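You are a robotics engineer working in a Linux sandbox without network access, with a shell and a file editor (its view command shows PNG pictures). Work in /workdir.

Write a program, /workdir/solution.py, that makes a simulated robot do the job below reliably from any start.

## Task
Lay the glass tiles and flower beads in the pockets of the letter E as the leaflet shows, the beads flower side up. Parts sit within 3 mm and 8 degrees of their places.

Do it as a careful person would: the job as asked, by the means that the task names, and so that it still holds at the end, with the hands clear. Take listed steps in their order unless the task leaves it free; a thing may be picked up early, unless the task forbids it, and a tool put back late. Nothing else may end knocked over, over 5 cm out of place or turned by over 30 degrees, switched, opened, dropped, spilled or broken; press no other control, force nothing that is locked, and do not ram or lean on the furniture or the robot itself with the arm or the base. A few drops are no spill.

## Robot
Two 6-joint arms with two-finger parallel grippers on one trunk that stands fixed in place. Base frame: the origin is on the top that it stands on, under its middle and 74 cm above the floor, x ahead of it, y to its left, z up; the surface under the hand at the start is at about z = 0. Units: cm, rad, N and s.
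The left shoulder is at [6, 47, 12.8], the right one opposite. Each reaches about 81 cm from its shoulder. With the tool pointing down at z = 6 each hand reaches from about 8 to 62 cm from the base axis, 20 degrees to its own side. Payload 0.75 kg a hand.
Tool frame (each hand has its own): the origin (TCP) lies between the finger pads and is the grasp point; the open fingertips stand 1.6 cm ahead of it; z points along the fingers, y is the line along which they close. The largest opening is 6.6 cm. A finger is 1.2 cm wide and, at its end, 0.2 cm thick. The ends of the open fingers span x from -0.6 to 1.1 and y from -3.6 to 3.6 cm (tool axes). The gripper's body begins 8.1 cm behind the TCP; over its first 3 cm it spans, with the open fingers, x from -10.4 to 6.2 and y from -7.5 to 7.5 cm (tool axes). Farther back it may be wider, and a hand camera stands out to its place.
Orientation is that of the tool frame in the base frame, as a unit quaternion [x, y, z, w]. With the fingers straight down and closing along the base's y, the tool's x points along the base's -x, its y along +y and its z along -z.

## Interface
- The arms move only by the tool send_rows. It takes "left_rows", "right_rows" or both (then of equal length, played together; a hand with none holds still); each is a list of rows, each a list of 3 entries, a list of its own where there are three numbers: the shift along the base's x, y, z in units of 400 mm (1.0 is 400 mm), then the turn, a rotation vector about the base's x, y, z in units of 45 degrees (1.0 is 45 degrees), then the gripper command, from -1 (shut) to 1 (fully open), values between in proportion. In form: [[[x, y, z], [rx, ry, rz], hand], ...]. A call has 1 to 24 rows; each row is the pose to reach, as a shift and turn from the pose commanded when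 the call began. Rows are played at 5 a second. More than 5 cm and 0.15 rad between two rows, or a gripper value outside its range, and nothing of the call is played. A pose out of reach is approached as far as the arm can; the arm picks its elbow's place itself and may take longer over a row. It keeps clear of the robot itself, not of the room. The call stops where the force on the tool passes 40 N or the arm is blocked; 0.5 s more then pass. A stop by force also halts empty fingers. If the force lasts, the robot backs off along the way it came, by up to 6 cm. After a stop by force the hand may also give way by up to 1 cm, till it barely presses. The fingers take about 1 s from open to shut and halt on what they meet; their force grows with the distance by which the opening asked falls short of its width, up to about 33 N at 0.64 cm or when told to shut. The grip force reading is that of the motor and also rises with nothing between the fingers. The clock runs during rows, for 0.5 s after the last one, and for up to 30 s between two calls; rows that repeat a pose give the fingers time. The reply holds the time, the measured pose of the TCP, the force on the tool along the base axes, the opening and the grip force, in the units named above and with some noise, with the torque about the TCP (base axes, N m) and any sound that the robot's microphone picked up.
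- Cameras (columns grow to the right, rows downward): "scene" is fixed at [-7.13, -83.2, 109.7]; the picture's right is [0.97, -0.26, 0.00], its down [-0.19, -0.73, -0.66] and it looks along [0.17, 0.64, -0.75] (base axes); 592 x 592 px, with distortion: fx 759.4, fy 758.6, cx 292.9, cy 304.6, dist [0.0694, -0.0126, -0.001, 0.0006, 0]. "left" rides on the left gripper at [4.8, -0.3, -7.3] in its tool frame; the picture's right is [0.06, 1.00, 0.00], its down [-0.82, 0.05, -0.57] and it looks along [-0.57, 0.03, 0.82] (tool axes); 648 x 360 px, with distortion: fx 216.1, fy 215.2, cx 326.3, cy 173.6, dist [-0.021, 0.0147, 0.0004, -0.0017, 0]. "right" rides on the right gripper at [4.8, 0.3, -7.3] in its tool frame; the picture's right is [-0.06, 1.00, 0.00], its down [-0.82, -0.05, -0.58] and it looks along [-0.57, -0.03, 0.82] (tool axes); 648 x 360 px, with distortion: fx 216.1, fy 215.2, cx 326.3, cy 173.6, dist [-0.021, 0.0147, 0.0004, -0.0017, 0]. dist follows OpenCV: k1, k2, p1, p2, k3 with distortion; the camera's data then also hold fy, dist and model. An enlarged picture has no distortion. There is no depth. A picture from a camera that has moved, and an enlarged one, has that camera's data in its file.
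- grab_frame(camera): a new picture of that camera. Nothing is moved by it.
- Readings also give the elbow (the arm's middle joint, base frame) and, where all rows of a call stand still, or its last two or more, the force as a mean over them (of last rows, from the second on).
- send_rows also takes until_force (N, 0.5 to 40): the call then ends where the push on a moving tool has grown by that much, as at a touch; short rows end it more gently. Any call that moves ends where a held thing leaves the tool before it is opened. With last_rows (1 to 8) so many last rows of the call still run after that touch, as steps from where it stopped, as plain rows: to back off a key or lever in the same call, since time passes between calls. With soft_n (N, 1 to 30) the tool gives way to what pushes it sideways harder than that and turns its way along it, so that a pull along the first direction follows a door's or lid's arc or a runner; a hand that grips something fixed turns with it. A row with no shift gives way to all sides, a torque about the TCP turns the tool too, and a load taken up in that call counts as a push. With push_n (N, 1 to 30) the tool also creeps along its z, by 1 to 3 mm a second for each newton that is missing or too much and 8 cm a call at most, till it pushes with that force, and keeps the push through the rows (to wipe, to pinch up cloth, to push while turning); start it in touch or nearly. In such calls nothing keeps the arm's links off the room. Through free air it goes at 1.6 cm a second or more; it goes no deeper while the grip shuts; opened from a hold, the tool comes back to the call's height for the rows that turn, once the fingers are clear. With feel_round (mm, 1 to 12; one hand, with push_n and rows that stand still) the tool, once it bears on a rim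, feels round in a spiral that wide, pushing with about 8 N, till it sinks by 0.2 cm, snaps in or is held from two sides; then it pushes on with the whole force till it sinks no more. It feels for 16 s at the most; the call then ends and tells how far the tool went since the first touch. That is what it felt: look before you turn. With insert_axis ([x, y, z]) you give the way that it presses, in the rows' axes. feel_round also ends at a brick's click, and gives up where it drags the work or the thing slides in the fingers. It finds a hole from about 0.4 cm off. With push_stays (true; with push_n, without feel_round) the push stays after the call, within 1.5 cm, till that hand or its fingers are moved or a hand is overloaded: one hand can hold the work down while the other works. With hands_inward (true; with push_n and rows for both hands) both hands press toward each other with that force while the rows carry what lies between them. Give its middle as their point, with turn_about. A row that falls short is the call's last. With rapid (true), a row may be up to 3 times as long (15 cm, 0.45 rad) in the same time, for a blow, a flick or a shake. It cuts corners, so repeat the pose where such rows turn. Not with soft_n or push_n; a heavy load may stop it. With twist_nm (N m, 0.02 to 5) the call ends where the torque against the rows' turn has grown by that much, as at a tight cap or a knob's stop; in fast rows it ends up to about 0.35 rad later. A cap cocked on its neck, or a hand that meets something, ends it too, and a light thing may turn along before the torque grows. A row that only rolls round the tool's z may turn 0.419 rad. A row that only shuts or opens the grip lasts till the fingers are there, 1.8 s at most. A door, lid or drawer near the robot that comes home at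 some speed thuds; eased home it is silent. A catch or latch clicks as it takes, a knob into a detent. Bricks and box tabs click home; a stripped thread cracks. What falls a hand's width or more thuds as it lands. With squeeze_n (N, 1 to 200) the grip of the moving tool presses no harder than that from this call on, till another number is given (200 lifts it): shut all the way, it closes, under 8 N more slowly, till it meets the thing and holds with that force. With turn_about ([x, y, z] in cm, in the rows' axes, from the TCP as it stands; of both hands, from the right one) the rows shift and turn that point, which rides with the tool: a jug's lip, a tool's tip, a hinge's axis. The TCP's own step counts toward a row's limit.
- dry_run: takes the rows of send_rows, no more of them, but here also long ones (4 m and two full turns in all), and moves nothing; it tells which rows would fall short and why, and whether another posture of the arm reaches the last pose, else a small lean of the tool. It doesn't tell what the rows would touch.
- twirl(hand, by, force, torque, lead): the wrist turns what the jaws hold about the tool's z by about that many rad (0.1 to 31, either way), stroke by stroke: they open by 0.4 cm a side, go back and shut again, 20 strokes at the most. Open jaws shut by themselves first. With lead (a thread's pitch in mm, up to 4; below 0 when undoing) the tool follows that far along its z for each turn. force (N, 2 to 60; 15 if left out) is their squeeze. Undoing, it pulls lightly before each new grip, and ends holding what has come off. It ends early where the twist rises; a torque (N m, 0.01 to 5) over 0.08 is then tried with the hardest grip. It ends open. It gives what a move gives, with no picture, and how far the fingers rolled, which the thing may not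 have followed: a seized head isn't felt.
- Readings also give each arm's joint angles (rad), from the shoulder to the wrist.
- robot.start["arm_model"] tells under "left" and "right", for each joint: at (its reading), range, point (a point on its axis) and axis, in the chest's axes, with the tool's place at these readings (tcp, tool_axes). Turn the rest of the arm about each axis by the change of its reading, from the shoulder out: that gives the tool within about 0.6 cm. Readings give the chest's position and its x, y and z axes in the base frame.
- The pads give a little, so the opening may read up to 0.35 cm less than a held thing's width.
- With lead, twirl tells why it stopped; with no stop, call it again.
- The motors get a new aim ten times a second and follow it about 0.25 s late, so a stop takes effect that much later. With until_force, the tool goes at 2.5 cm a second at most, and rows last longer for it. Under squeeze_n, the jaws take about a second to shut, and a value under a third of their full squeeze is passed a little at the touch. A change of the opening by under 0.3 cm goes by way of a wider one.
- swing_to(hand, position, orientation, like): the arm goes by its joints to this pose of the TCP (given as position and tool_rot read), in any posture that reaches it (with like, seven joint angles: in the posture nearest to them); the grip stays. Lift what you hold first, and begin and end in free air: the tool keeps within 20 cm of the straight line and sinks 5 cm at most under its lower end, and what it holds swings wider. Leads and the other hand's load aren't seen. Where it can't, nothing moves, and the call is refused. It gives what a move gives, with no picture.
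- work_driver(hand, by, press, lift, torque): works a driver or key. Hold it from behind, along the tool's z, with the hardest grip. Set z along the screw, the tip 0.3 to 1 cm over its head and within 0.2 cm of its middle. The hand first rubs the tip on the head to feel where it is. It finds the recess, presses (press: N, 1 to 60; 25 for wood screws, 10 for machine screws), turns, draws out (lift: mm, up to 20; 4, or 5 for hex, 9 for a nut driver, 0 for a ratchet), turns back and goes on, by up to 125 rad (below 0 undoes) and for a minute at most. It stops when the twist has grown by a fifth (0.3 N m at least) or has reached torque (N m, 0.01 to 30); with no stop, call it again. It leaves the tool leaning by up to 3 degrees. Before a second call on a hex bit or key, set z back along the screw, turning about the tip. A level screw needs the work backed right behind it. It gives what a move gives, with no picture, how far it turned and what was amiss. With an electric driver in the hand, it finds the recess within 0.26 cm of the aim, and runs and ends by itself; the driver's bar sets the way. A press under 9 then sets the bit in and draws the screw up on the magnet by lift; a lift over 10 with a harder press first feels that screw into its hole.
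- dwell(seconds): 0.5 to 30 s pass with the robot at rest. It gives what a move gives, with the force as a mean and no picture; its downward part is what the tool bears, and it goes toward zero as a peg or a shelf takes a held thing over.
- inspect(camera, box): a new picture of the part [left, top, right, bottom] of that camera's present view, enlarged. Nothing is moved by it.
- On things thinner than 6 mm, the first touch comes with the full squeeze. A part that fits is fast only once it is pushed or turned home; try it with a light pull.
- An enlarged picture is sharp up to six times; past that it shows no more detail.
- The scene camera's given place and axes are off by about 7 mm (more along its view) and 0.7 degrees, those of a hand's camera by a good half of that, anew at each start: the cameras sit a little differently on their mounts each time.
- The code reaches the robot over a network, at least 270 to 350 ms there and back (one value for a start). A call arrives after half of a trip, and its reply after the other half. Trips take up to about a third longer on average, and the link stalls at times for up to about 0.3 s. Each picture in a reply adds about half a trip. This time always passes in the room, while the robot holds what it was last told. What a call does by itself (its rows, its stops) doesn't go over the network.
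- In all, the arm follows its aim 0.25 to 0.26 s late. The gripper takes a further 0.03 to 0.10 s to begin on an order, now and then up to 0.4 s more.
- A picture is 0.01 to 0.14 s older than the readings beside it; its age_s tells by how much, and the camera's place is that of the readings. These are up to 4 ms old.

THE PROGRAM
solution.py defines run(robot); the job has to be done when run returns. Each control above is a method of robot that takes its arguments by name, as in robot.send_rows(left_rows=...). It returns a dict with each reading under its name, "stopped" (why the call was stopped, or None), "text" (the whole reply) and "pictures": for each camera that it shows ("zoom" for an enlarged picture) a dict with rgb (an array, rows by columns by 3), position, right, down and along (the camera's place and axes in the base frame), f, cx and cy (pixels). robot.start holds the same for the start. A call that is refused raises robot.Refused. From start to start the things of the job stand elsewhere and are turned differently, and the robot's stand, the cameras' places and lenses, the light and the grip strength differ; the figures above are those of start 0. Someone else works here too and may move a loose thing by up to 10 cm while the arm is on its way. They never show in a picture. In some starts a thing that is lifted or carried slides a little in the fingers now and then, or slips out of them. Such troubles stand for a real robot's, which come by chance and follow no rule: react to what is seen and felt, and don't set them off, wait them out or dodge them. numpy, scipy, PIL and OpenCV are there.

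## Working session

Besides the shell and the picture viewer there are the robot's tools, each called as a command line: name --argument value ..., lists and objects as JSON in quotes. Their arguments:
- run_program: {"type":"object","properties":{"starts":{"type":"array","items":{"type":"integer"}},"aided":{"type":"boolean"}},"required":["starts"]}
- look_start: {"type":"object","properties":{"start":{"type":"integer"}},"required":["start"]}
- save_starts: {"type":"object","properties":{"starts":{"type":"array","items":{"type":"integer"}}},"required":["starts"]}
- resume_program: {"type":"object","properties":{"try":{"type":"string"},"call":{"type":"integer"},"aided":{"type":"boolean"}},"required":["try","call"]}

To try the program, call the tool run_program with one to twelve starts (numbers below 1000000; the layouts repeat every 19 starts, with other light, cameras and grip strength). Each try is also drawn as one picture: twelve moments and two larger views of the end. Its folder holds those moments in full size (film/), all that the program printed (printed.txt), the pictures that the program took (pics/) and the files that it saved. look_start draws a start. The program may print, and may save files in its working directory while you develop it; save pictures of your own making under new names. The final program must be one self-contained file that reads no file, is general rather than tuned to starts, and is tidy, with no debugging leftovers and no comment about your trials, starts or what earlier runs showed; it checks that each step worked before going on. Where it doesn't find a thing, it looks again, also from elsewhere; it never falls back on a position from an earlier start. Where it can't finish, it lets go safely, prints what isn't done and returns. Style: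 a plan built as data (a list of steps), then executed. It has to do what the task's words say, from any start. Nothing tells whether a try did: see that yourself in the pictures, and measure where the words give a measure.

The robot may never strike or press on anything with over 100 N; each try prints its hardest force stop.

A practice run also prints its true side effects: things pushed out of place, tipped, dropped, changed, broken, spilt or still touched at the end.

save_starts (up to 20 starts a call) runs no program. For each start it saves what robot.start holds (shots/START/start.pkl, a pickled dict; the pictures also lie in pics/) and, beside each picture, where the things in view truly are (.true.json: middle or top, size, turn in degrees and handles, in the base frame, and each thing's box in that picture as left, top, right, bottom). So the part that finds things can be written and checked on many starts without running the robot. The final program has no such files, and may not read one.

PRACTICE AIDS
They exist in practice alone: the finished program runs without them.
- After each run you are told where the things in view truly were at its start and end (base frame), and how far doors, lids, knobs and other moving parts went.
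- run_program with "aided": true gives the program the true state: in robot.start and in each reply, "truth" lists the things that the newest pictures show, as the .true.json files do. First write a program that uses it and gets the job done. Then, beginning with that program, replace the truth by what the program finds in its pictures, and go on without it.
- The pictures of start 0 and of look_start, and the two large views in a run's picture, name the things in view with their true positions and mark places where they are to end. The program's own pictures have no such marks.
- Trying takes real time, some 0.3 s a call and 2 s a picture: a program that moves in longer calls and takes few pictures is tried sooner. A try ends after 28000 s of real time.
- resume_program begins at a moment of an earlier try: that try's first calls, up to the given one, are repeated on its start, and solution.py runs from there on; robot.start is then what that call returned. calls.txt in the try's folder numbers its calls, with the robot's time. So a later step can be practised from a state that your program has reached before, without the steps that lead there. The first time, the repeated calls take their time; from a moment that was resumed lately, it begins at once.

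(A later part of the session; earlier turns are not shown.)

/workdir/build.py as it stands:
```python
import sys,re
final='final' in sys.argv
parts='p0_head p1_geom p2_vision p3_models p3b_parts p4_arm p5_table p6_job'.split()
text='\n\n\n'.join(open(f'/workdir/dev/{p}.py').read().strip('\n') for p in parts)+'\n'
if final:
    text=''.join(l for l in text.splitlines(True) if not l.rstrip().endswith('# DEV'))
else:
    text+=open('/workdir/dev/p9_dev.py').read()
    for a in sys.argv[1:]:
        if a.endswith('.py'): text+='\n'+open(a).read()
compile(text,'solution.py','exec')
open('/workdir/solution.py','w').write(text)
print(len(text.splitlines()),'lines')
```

View /workdir/pics/v.png

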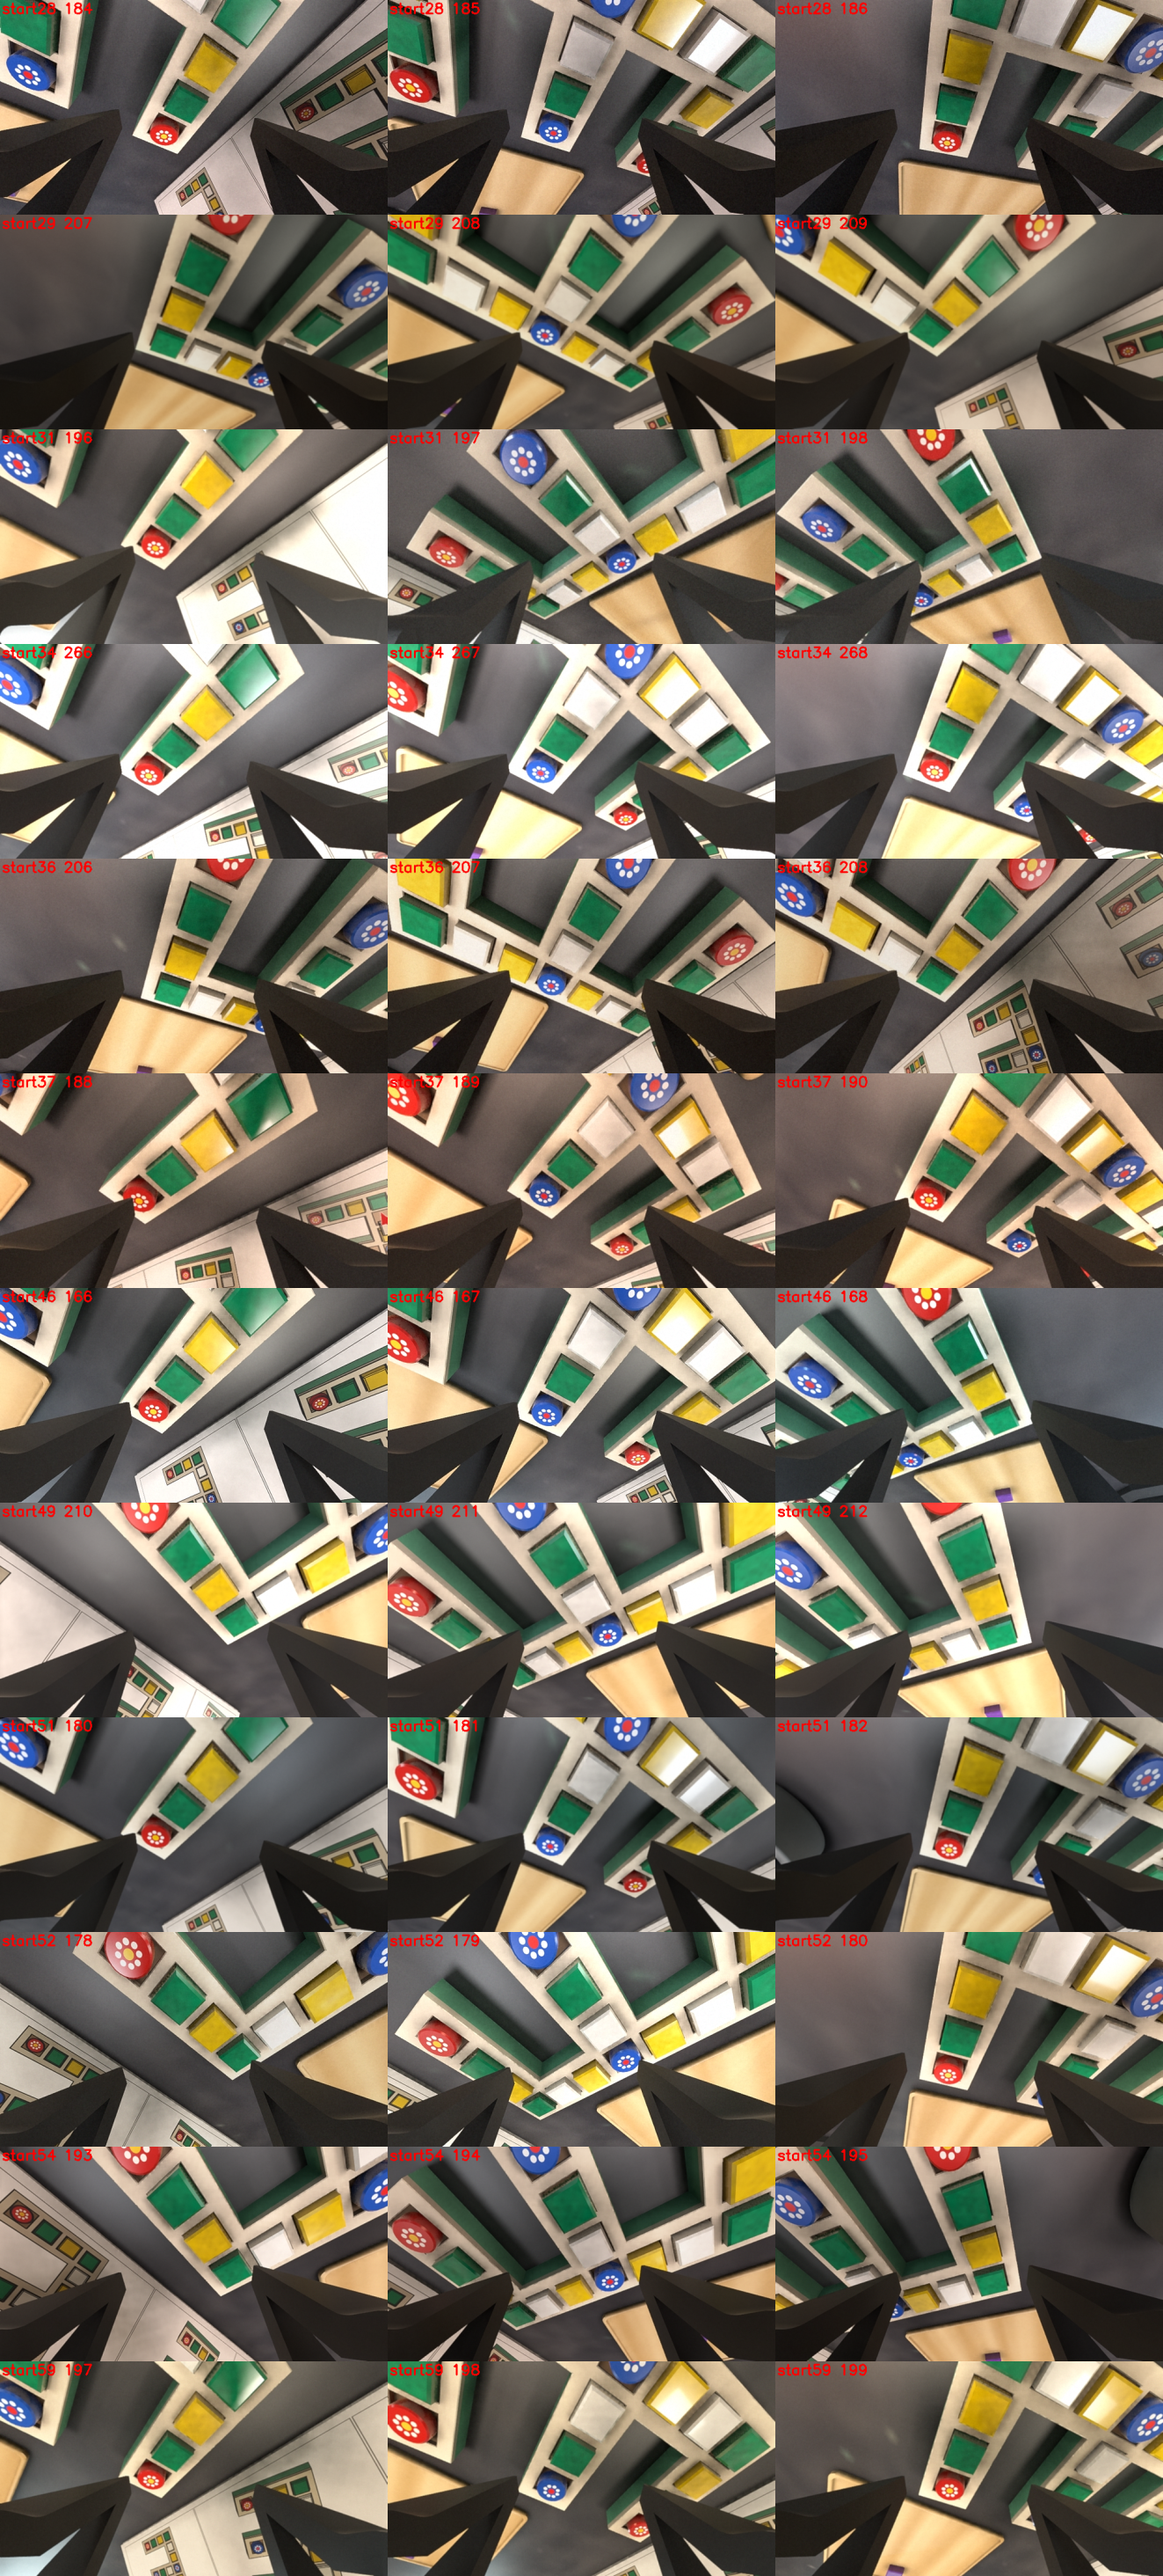

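```bash
cd /workdir && python3 build.py final && wc -l solution.py && sed -n 1,460p solution.py
```

```text
1740 lines
1740 solution.py
"""Lay the tiles and flower beads into the pockets of the letter E.

Lengths are in cm, angles in rad, and poses are 4 x 4 matrices.
"""
from collections import namedtuple
from functools import lru_cache, partial
from itertools import product

import cv2
import numpy as np
from numpy.linalg import inv, norm
from scipy.optimize import least_squares, linear_sum_assignment
from scipy.spatial.transform import Rotation


# ------------------------------------------------------------------ geometry

def pose(rot=np.eye(3), at=(0, 0, 0)):
    T = np.eye(4)
    T[:3, :3], T[:3, 3] = rot, at
    return T


def shift(x=0.0, y=0.0, z=0.0):
    return pose(at=(x, y, z))


def carry(T, points):
    return np.asarray(points, float) @ T[:3, :3].T + T[:3, 3]


def rot_y(a):
    return np.array([[np.cos(a), 0, np.sin(a)], [0, 1, 0], [-np.sin(a), 0, np.cos(a)]])


def rot_z(a):
    return np.array([[np.cos(a), -np.sin(a), 0], [np.sin(a), np.cos(a), 0], [0, 0, 1]])


def rotvec(R):
    return Rotation.from_matrix(R).as_rotvec()


def twist(v):
    """The pose of a shift v[:3] and a rotation vector v[3:]."""
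    return pose(Rotation.from_rotvec(v[3:]).as_matrix(), v[:3])


def untwist(T):
    return np.r_[T[:3, 3], rotvec(T[:3, :3])]


def wrap(a, period=2 * np.pi):
    return (a + period / 2) % period - period / 2


def yaw_of(T):
    return np.arctan2(-T[0, 1], T[1, 1])


def tilt_of(T):
    return np.arccos(np.clip(T[2, 2], -1, 1))


def flat(x, y, z, yaw):
    return pose(rot_z(yaw), (x, y, z))


def level(T, z=None):
    return flat(T[0, 3], T[1, 3], T[2, 3] if z is None else z, yaw_of(T))


def apart(a, b):
    """The level distance between two poses."""
    return norm((a - b)[:2, 3])


def turned_like(T, yaw, period):
    """The same pose of a symmetric thing, with its frame turned as near as can be to a yaw."""
    return T @ flat(0, 0, 0, period * np.round(wrap(yaw - yaw_of(T)) / period))


def pointing(at, yaw, lean=0.0):
    """A hand pointing down; with a lean it points towards its yaw and away from its camera."""
    return pose(rot_z(yaw) @ rot_y(np.pi - lean), at)


def grid(*axes):
    return np.stack(np.meshgrid(*axes, indexing='ij'), -1).reshape(-1, len(axes))


# ------------------------------------------------------------------ pictures and edge fitting

class Picture:
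    """An undistorted picture with the pose of its camera."""

    def __init__(self, data):
        self.rgb = np.ascontiguousarray(data['rgb'])
        self.f, self.centre = data['f'], np.array([data['cx'], data['cy']])
        axes = np.array([data['right'], data['down'], data['along']]).T
        self.pose = pose(Rotation.from_matrix(axes).as_matrix(), data['position'])
        self.soft = cv2.GaussianBlur(self.rgb.astype(np.float32) + 15, (0, 0), 0.8)
        self.log, self.fingers = np.log(self.soft), []

    def pixels(self, points):
        """Pixels of points that are given in the camera's frame."""
        return points[..., :2] / np.maximum(points[..., 2:], 0.5) * self.f + self.centre

    def grounded(self, T, z):
        """A pose in the camera's frame, moved along the line of sight to a known height and levelled."""
        sight = self.pose[:3, :3] @ T[:3, 3]
        return flat(*self.pose[:3, 3] + sight * (z - self.pose[2, 3]) / sight[2], yaw_of(self.pose @ T))

    def inside(self, uv, border=3):
        high, wide = self.rgb.shape[:2]
        return ((uv >= border) & (uv < [wide - border, high - border])).all(-1)

    def mask(self, bodies, grow=0):
        """Pixels covered by convex bodies, each given by its corners in the camera's frame."""
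        mask = np.zeros(self.rgb.shape[:2], np.uint8)
        for corners in bodies:
            ahead, behind = corners[corners[:, 2] > 1], corners[corners[:, 2] <= 1]
            cuts = [a + (b - a) * (a[2] - 1) / (a[2] - b[2]) for a, b in product(ahead, behind)]
            if len(ahead):
                cv2.fillConvexPoly(mask, cv2.convexHull(np.round(self.pixels(np.vstack([ahead] + cuts))).astype(np.int32)), 1)
        return cv2.dilate(mask, np.ones((2 * grow + 1,) * 2, np.uint8))


def sample(image, uv):
    """Values of an image at an array of pixels."""
    rows = np.asarray(uv, np.float32).reshape(-1, 2)
    padded = np.resize(rows, (len(rows) // 512 + 1, 512, 2))
    values = cv2.remap(image, padded, None, cv2.INTER_LINEAR, borderMode=cv2.BORDER_REPLICATE)
    return values.reshape(-1, *image.shape[2:])[:len(rows)].reshape(*uv.shape[:-1], *image.shape[2:])


def along(corners, step, margin, closed=True):
    """Points on a polyline as rows of position and direction."""
    corners = np.asarray(corners, float)
    rows = []
    for a, b in zip(corners, np.roll(corners, -1, 0) if closed else corners[1:]):
        length = norm(b - a)
        count = max(int(length / step), 1)
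        spots = np.linspace(margin, length - margin, count) if count > 1 else [length / 2]
        rows += [np.r_[a + (b - a) * s / length, (b - a) / length] for s in spots]
    return np.array(rows)


def project_edges(pic, poses, edges):
    """Camera-frame points, pixels and picture normals of edge points, for one pose or many."""
    turn = np.swapaxes(poses[..., :3, :3], -1, -2)
    points = edges[:, :3] @ turn + poses[..., None, :3, 3]
    uv = pic.pixels(points)
    step = pic.pixels(points + 0.01 * edges[:, 3:] @ turn) - uv
    normal = step[..., ::-1] * [-1, 1] / (norm(step, axis=-1, keepdims=True) + 1e-9)
    return points, uv, normal


def contrast(before, after, sided):
    """Strength of an edge. A sided one must be brighter on its left; any other only has to differ."""
    step = before - after
    return 0.7 * step[..., 2] + 0.3 * step[..., 1] if sided else np.sqrt((step ** 2).mean(-1))


def nearby(T, spans, steps):
    """Poses round T, shifted along its x and y, raised along the line of sight and turned."""
    offsets = grid(*[np.arange(-int(span / step), int(span / step) + 1) * step for span, step in zip(spans, steps)])
    sight = inv(T)[:3, 3]
    poses = np.tile(np.eye(4), (len(offsets), 1, 1))
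    poses[:, :3, :3] = Rotation.from_euler('z', offsets[:, 3:]).as_matrix()
    poses[:, :3, 3] = offsets[:, :3] * [1, 1, 0] + offsets[:, 2:3] * sight / max(sight[2], 1)
    return T @ poses, offsets


def score_poses(pic, poses, edges, reach, cap, sided=False, hidden=None):
    """Mean edge strength, capped per point, for each of many poses in the camera's frame."""
    image = cv2.GaussianBlur(pic.log, (0, 0), 0.5 * reach)
    scores = []
    for first in range(0, len(poses), 2000):
        _, uv, normal = project_edges(pic, poses[first:first + 2000], edges)
        strength = contrast(sample(image, uv - reach * normal), sample(image, uv + reach * normal), sided)
        seen = pic.inside(uv) if hidden is None else pic.inside(uv) & (sample(hidden, uv) == 0)
        scores.append(np.where(seen, np.tanh(strength / cap), 0.2).mean(1))
    return np.concatenate(scores)


Fit = namedtuple('Fit', 'pose found share score')


def fit_edges(pic, start, model, sigma, ranges, floor, sided=False, hidden=None, prior=None):
    """Pull a model's pose in the camera's frame onto the picture's edges.

    model(pose) gives the edge points that face the camera. sigma says how far each of the six
    freedoms, in the axes of the prior pose, is expected to stray from that pose.
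    """
    T, prior = start, start if prior is None else prior
    stiffness = np.diag(1 / np.square(sigma))
    for reach in ranges:
        points, uv, normal = project_edges(pic, T, model(T))
        seen = pic.inside(uv) & (points[:, 2] > 1)
        if hidden is not None:
            seen &= sample(hidden, uv) == 0
        if seen.sum() < 8:
            return Fit(T, 0, 0.0, 0.0)
        points, uv, normal = points[seen], uv[seen], normal[seen]
        steps = np.arange(-reach - 1.5, reach + 1.6, 0.5)
        profile = sample(pic.soft, uv[:, None] + steps[:, None] * normal[:, None])
        profile /= profile.mean(1, keepdims=True)
        strength, steps = contrast(profile[:, :-4], profile[:, 4:], sided), steps[3:-3]
        low, mid, high = strength[:, :-2], strength[:, 1:-1], strength[:, 2:]
        peaks = np.where((mid >= low) & (mid >= high) & (mid > floor), np.tanh(mid / (4 * floor)) + 0.2 * mid, 0)
        best = np.arange(len(uv)), np.argmax(peaks * np.exp(-(steps / reach) ** 2), 1)
        bend = np.minimum(low[best] + high[best] - 2 * mid[best], -1e-6)
        offset = steps[best[1]] + np.clip(0.25 * (low[best] - high[best]) / bend, -0.25, 0.25)
        found = peaks[best] > 0
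        pull = pic.f / points[:, 2:] * np.c_[normal, -(normal * points[:, :2]).sum(1) / points[:, 2]]
        J = np.c_[pull @ prior[:3, :3], np.cross(points - T[:3, 3], pull) @ prior[:3, :3]]
        away, move = untwist(inv(prior) @ T), np.zeros(6)
        for width in (0.6, 0.4, 0.3, 0.25, 0.25):
            weight = found / (1 + ((offset - J @ move) / (width * reach)) ** 2) ** 2 / (0.4 * reach) ** 2
            information = J.T @ (J * weight[:, None]) + stiffness
            move = np.linalg.solve(information, J.T @ (weight * offset) - stiffness @ away)
        local = inv(prior) @ T
        T = prior @ pose(twist(move)[:3, :3] @ local[:3, :3], local[:3, 3] + move[:3])
    miss = np.where(found, np.abs(offset - J @ move), np.inf)
    return Fit(T, int((miss < 1).sum()), np.mean(miss < 1), np.mean(np.exp(-miss ** 2) * np.tanh(mid[best] / (3 * floor))))


# ------------------------------------------------------------------ the letter

SQUARE = np.array([(-1, -1, 0), (1, -1, 0), (1, 1, 0), (-1, 1, 0)], float)
POCKETS = [(row, col) for row in range(7) for col in range(4) if col == 0 or row % 3 == 0]
LETTER_TOP, POCKET_HALF, POCKET_DEPTH = 2.5, 1.2, 0.45
OUTLINE = np.array([(-6.6, -11.1, 0), (6.6, -11.1, 0), (6.6, -6.9, 0), (-2.4, -6.9, 0), (-2.4, -2.1, 0),
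                    (6.6, -2.1, 0), (6.6, 2.1, 0), (-2.4, 2.1, 0), (-2.4, 6.9, 0), (6.6, 6.9, 0),
                    (6.6, 11.1, 0), (-6.6, 11.1, 0)])


def pocket_at(pocket):
    """The middle of a pocket's rim in the letter's frame, whose origin is the middle of its top."""
    return np.array([-4.5 + 3 * pocket[1], 9.0 - 3 * pocket[0], 0])


def seat_in_letter(pocket):
    return shift(*pocket_at(pocket) - [0, 0, POCKET_DEPTH])


LETTER_BARS = [np.array([(x, y, z) for x in xs for y in ys for z in (-LETTER_TOP, 0)])
               for xs, ys in (((-6.6, -2.4), (-11.1, 11.1)), ((-6.6, 6.6), (-11.1, -6.9)),
                              ((-6.6, 6.6), (-2.1, 2.1)), ((-6.6, 6.6), (6.9, 11.1)))]
OUTER_EDGES = along(OUTLINE, 0.3, 0.2)
LETTER_EDGES = np.vstack([OUTER_EDGES] + [along(pocket_at(p) + POCKET_HALF * SQUARE[::-1], 0.3, 0.25) for p in POCKETS])


def letter_edges(T, filled):
    """The crisp edges: rims whose wall is turned away, and both borders of the pale band on the outer walls."""
    camera = inv(T)[:3, 3]
    view = camera - LETTER_EDGES[:, :3]
    facing = (view * np.cross(LETTER_EDGES[:, 3:], [0, 0, 1])).sum(1) / norm(view, axis=1)
    band = OUTER_EDGES[facing[:len(OUTER_EDGES)] > 0.2]
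    edges = np.vstack([LETTER_EDGES[facing < 0], band[::2] - [0, 0, 0.55, 0, 0, 0], band[1::2]])
    for pocket in filled:
        for z in (0.1, 0.45, 0.8):
            sight = edges[:, :3] + (camera - edges[:, :3]) * (z - edges[:, 2:3]) / (camera[2] - edges[:, 2:3])
            edges = edges[np.abs(sight - pocket_at(pocket))[:, :2].max(1) > POCKET_HALF + 0.1]
    return edges


def looked_at(letter):
    """The point of the letter that lies about in the middle of the picture."""
    aim = inv(letter) @ shift(0, -0.2 * letter[2, 3], letter[2, 3])
    return shift(*np.clip(aim[:2, 3], [-6, -10], [6, 10]))


def fit_letter(pic, guess, doubt, hidden, filled=()):
    """The letter's pose in the camera's frame, looked for within doubt cm of a guess."""
    pivot = looked_at(guess)
    per_cm = pic.f / norm((guess @ pivot)[:3, 3])
    step, careful = max(0.2, doubt / 10), doubt > 0.7
    poses = nearby(guess @ pivot, (doubt, doubt, 0, 0.11 * careful), (step, step, 1, 0.05))[0] @ inv(pivot)
    edges = letter_edges(guess, filled)
    scores = score_poses(pic, poses, edges[::2], max(1.5, 0.8 * step * per_cm), 0.4, True, hidden)
    sigma = [2, 2, 1, 0.08, 0.08, 0.1] if careful else [0.15, 0.15, 0.03, 0.008, 0.008, 0.03]
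    ranges = [max(least, r * per_cm) for least, r in ((3, 0.4), (3, 0.25), (3, 0.15), (3, 0.08), (2, 0), (2, 0))]
    model = partial(letter_edges, filled=filled)
    fits = [fit_edges(pic, guess, model, sigma, ranges[first:], 0.1, True, hidden) for first in (2, 0)]
    for _ in range(4 if careful else 1):
        start = poses[np.argmax(scores)]
        scores[norm(poses[:, :3, 3] - start[:3, 3], axis=1) < 0.6] = -1
        fits.append(fit_edges(pic, start, model, sigma, ranges, 0.1, True, hidden))
    best = max(fits, key=lambda fit: fit.found * fit.share * max(0.85, 1 - 0.3 * norm(((fit.pose - guess) @ pivot)[:3, 3])))
    return best if careful else fit_edges(pic, best.pose, model, [0.1, 0.1, 0.3, 0.015, 0.015, 0.03], ranges[2:], 0.1, True, hidden)


def seek_letter(pic, guess, doubt, hidden, filled=()):
    """As fit_letter, but also at other heights and tilts, for a camera whose own pose is in doubt."""
    pivot, fits = looked_at(guess), []
    for roll, pitch, height in sorted(grid(*3 * [(0, 1, -1)]), key=norm):
        start = guess @ pivot @ twist([0, 0, 0.8 * height, 0.055 * roll, 0.055 * pitch, 0]) @ inv(pivot)
        fits.append(fit_letter(pic, start, doubt, hidden, filled))
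        if fits[-1].share > 0.85:
            break
    return max(fits, key=lambda fit: fit.found * fit.share)


# ------------------------------------------------------------------ the leaflet
# It leans back on a prop. Its frame lies in the middle of its front edge, with x to its back.

LEAFLET_HALF, LEAFLET_DEEP, LEAFLET_HIGH, LEAFLET_RUN = 21.0, 19.3, 26.4, 15.25
LEAFLET = np.array([(0, 1, 0), (0, -1, 0), (LEAFLET_RUN, -1, LEAFLET_HIGH), (LEAFLET_RUN, 1, LEAFLET_HIGH),
                    (LEAFLET_DEEP, 1, 0), (LEAFLET_DEEP, -1, 0)]) * [1, LEAFLET_HALF, 1]


def fit_leaflet(pic, guess, doubt, hidden):
    """The leaflet's pose in the camera's frame, looked for within doubt cm of a guess."""
    edges, per_cm = along(LEAFLET[:4], 0.7, 0.5), pic.f / norm(guess[:3, 3])
    poses = nearby(guess, (doubt, doubt, 0, doubt / 50), (1.2, 1.5, 1, 0.05))[0]
    scores, fits = score_poses(pic, poses, edges[::3], per_cm, 0.6, True, hidden), []
    ranges = [max(least, r * per_cm) for least, r in ((4, 1.8), (3, 1.0), (3, 0.5), (2, 0), (2, 0))]
    for _ in range(5):
        start = poses[np.argmax(scores)]
        scores[norm(poses[:, :3, 3] - start[:3, 3], axis=1) < 2.5] = -1
        fits.append(fit_edges(pic, start, lambda T: edges, [3, 3, 0.2, 0.01, 0.01, 0.1], ranges, 0.1, True, hidden))
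    return max(fits, key=lambda fit: fit.found * fit.share)


# ------------------------------------------------------------------ the fingers
# The tip frame has the tool's axes and lies in the middle between the two fingertips.

TIP = shift(0.45, 0, 1.55)


def finger_outline(width):
    """Both fingertips' outline as the hand's camera sees it, with the background on the left."""
    line = np.array([(0.8, 0.81, -1.5), (0.5, 0.146, 0), (0.5, 0, 0), (-0.5, 0, 0), (-1.05, 0.156, -1.5)])
    line[:, 1] += width / 2 - 0.02
    return np.vstack([along(side, 0.08, 0.06, closed=False) for side in (line[::-1], line * [1, -1, 1])])


def finger_bodies(width):
    """Corners of the two fingers and their roots."""
    blade = [(x, y, 0) for x in (-0.5, 0.5) for y in (0, 0.15)] + [(x, y, -4.5) for x in (-2.15, 1.4) for y in (0.47, 2.2)]
    root = [(x, y, -4.4) for x in (-2.2, 1.0) for y in (0.5, 4.6)] + [(x, y, -6.2) for x in (-2.5, 1.4) for y in (0.5, 5)]
    return [(np.array(body) + [0, width / 2, 0]) * [1, side, 1] for body in (blade, root) for side in (1, -1)]


def fit_fingers(pic, guess, width):
    """The tip frame in the camera's frame, from the fingertips' outline."""
    edges = finger_outline(width)
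    spots = np.arange(-1.2, 1.21, 0.12)
    poses = np.array([shift(*g) @ guess for g in grid(spots, spots, spots[::2])])
    start = poses[np.argmax(score_poses(pic, poses, edges[::3], 0.012 * pic.f, 0.5, True))]
    return fit_edges(pic, start, lambda T: edges, [1, 1, 1, .004, .004, .006], (12, 8, 5, 3, 2), 0.08, True)


# ------------------------------------------------------------------ the parts

PART_HALF, PART_HIGH = 1.1, 1.2
TRAY_HALF, TRAY_HIGH, TRAY_FLOOR = 9.3, 0.87, 0.4
HUES, HUE_BOUNDS = np.array(['red', 'yellow', 'green', 'blue', 'purple', 'red']), (24, 100, 186, 248, 338)
BEADS = ('red', 'blue')


def circle(count):
    angles = (np.arange(count) + 0.5) * 2 * np.pi / count
    return np.c_[np.cos(angles), np.sin(angles), np.zeros(count)]


class Shape:
    """A prism with bevelled edges. Its frame lies in the middle of its underside; sunk in a pocket, it shows no foot."""

    def __init__(self, outline, bevel, margin, drawing=np.zeros((0, 6)), sunk=False):
        self.sunk = self if sunk else Shape(outline, bevel, margin, drawing, True)
        self.round = len(outline) > 4
        self.period = np.pi / 4 if self.round else np.pi / 2
        shoulder, top = PART_HIGH - bevel, PART_HALF - bevel
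        self.corners = np.vstack([outline * PART_HALF, outline * PART_HALF + [0, 0, PART_HIGH]])
        ring = along(outline, 0.12, margin)
        rings = [np.c_[ring[:, :3] * half + [0, 0, z], ring[:, 3:]]
                 for half, z in ((PART_HALF, shoulder if sunk else bevel), (PART_HALF, shoulder), (top, PART_HIGH))]
        side = np.cross(ring[:, 3:], [0, 0, 1])
        slope = (side + [0, 0, 1]) / np.sqrt(2)
        up = np.tile([0, 0, 1], (len(side), 1))
        foot, middle, rim = (ring[:, :3] for ring in rings)
        self.lines = np.c_[np.vstack(rings), np.vstack([side, slope, up])]
        self.drawing = np.c_[drawing + [0, 0, PART_HIGH, 0, 0, 0], up[:1].repeat(len(drawing), 0)]
        self.skin = np.vstack([np.c_[0.3 * foot + 0.7 * middle, side], np.c_[(middle + rim) / 2, slope],
                               np.c_[rim * [0.8, 0.8, 1], up]])

    @staticmethod
    def facing(T, rows):
        """The rows of position and, last, face normal whose face is turned to the camera."""
        view = inv(T)[:3, 3] - rows[:, :3]
        return rows[(view * rows[:, -3:]).sum(1) > 0.12 * norm(view, axis=1)]

    def edges(self, T):
        return self.facing(T, self.lines)[:, :6]

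    def details(self, T):
        """The edges together with those of the drawing on top."""
        return self.facing(T, np.vstack([self.lines, self.drawing]))[:, :6]

    def outline(self, T):
        """The edges that border on the background."""
        rings = self.lines.reshape(3, -1, 9)
        shown = ((inv(T)[:3, 3] - rings[..., :3]) * rings[..., 6:]).sum(-1) > 0
        return rings[np.argmax(shown, 0), np.arange(rings.shape[1]), :6]


PETAL_RING, PLAIN_FLOWER = 0.495, 0.6
FLOWER = np.vstack([along(0.153 * circle(8) + PETAL_RING * rot_z(k * np.pi / 4)[:, 0], 1, 0) for k in range(8)]
                   + [along(0.25 * circle(12), 1, 0)])
TILE, BEAD = Shape(SQUARE, 0.135, 0.12), Shape(circle(48), 0.088, 0, FLOWER)


def shape_of(colour):
    return BEAD if colour in BEADS else TILE


def colour_names(image):
    """The colour of each pixel. Grey counts as white, and wood has no name."""
    hue, saturation, _ = cv2.split(cv2.cvtColor(np.float32(image), cv2.COLOR_RGB2HSV))
    names = HUES[np.searchsorted(HUE_BOUNDS, hue)]
    names[(14 < hue) & (hue < 41) & (saturation < 0.68)] = ''
    names[saturation < np.where((12 < hue) & (hue < 70), 0.38, 0.2)] = 'white'
    return names


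def colour_of(rgb):
    """The colour of a set of pixels, judged by the most saturated: glare only bleaches."""
    rgb = rgb.astype(float) + 12
    saturation = 1 - rgb.min(1) / rgb.max(1)
    strong = np.median((rgb / rgb.max(1, keepdims=True))[saturation >= np.quantile(saturation, 0.7)], 0)
    return str(colour_names([[strong]])[0, 0])


def part_colour(pic, T, shape, hidden):
    uv = pic.pixels(carry(T, shape.facing(T, shape.skin)[:, :3]))
    uv = uv[pic.inside(uv) & (sample(hidden, uv) == 0)]
    return colour_of(sample(cv2.blur(pic.rgb, (2, 2)), uv)) if len(uv) > 10 else ''


def outlined(pic, T, shape, hidden):
    """The share of a part's outline at which the picture differs plainly between inside and outside."""
    _, uv, normal = project_edges(pic, T, shape.outline(T))
    across = 0.12 * pic.f / norm(T[:3, 3]) * normal
    seen = pic.inside(uv) & (sample(hidden, uv) == 0)
    plain = contrast(sample(pic.log, uv - across), sample(pic.log, uv + across), False) > 0.1
    return np.sum(plain & seen) / max(seen.sum(), len(uv) / 3)


def petals(pic, T):
    """A complex number: how plainly eight petals show on a bead's top, and eight times their turn."""
    ring = circle(64)
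    light = sample(pic.log, pic.pixels(carry(T, PETAL_RING * ring + [0, 0, PART_HIGH])))[:, 1]
    waves = (ring[:, 0] + 1j * ring[:, 1]) ** np.arange(4, 16)[:, None] @ light / len(ring)
    return waves[4] / (norm(waves) + 0.005)


def face_up(pic, T, shape):
```

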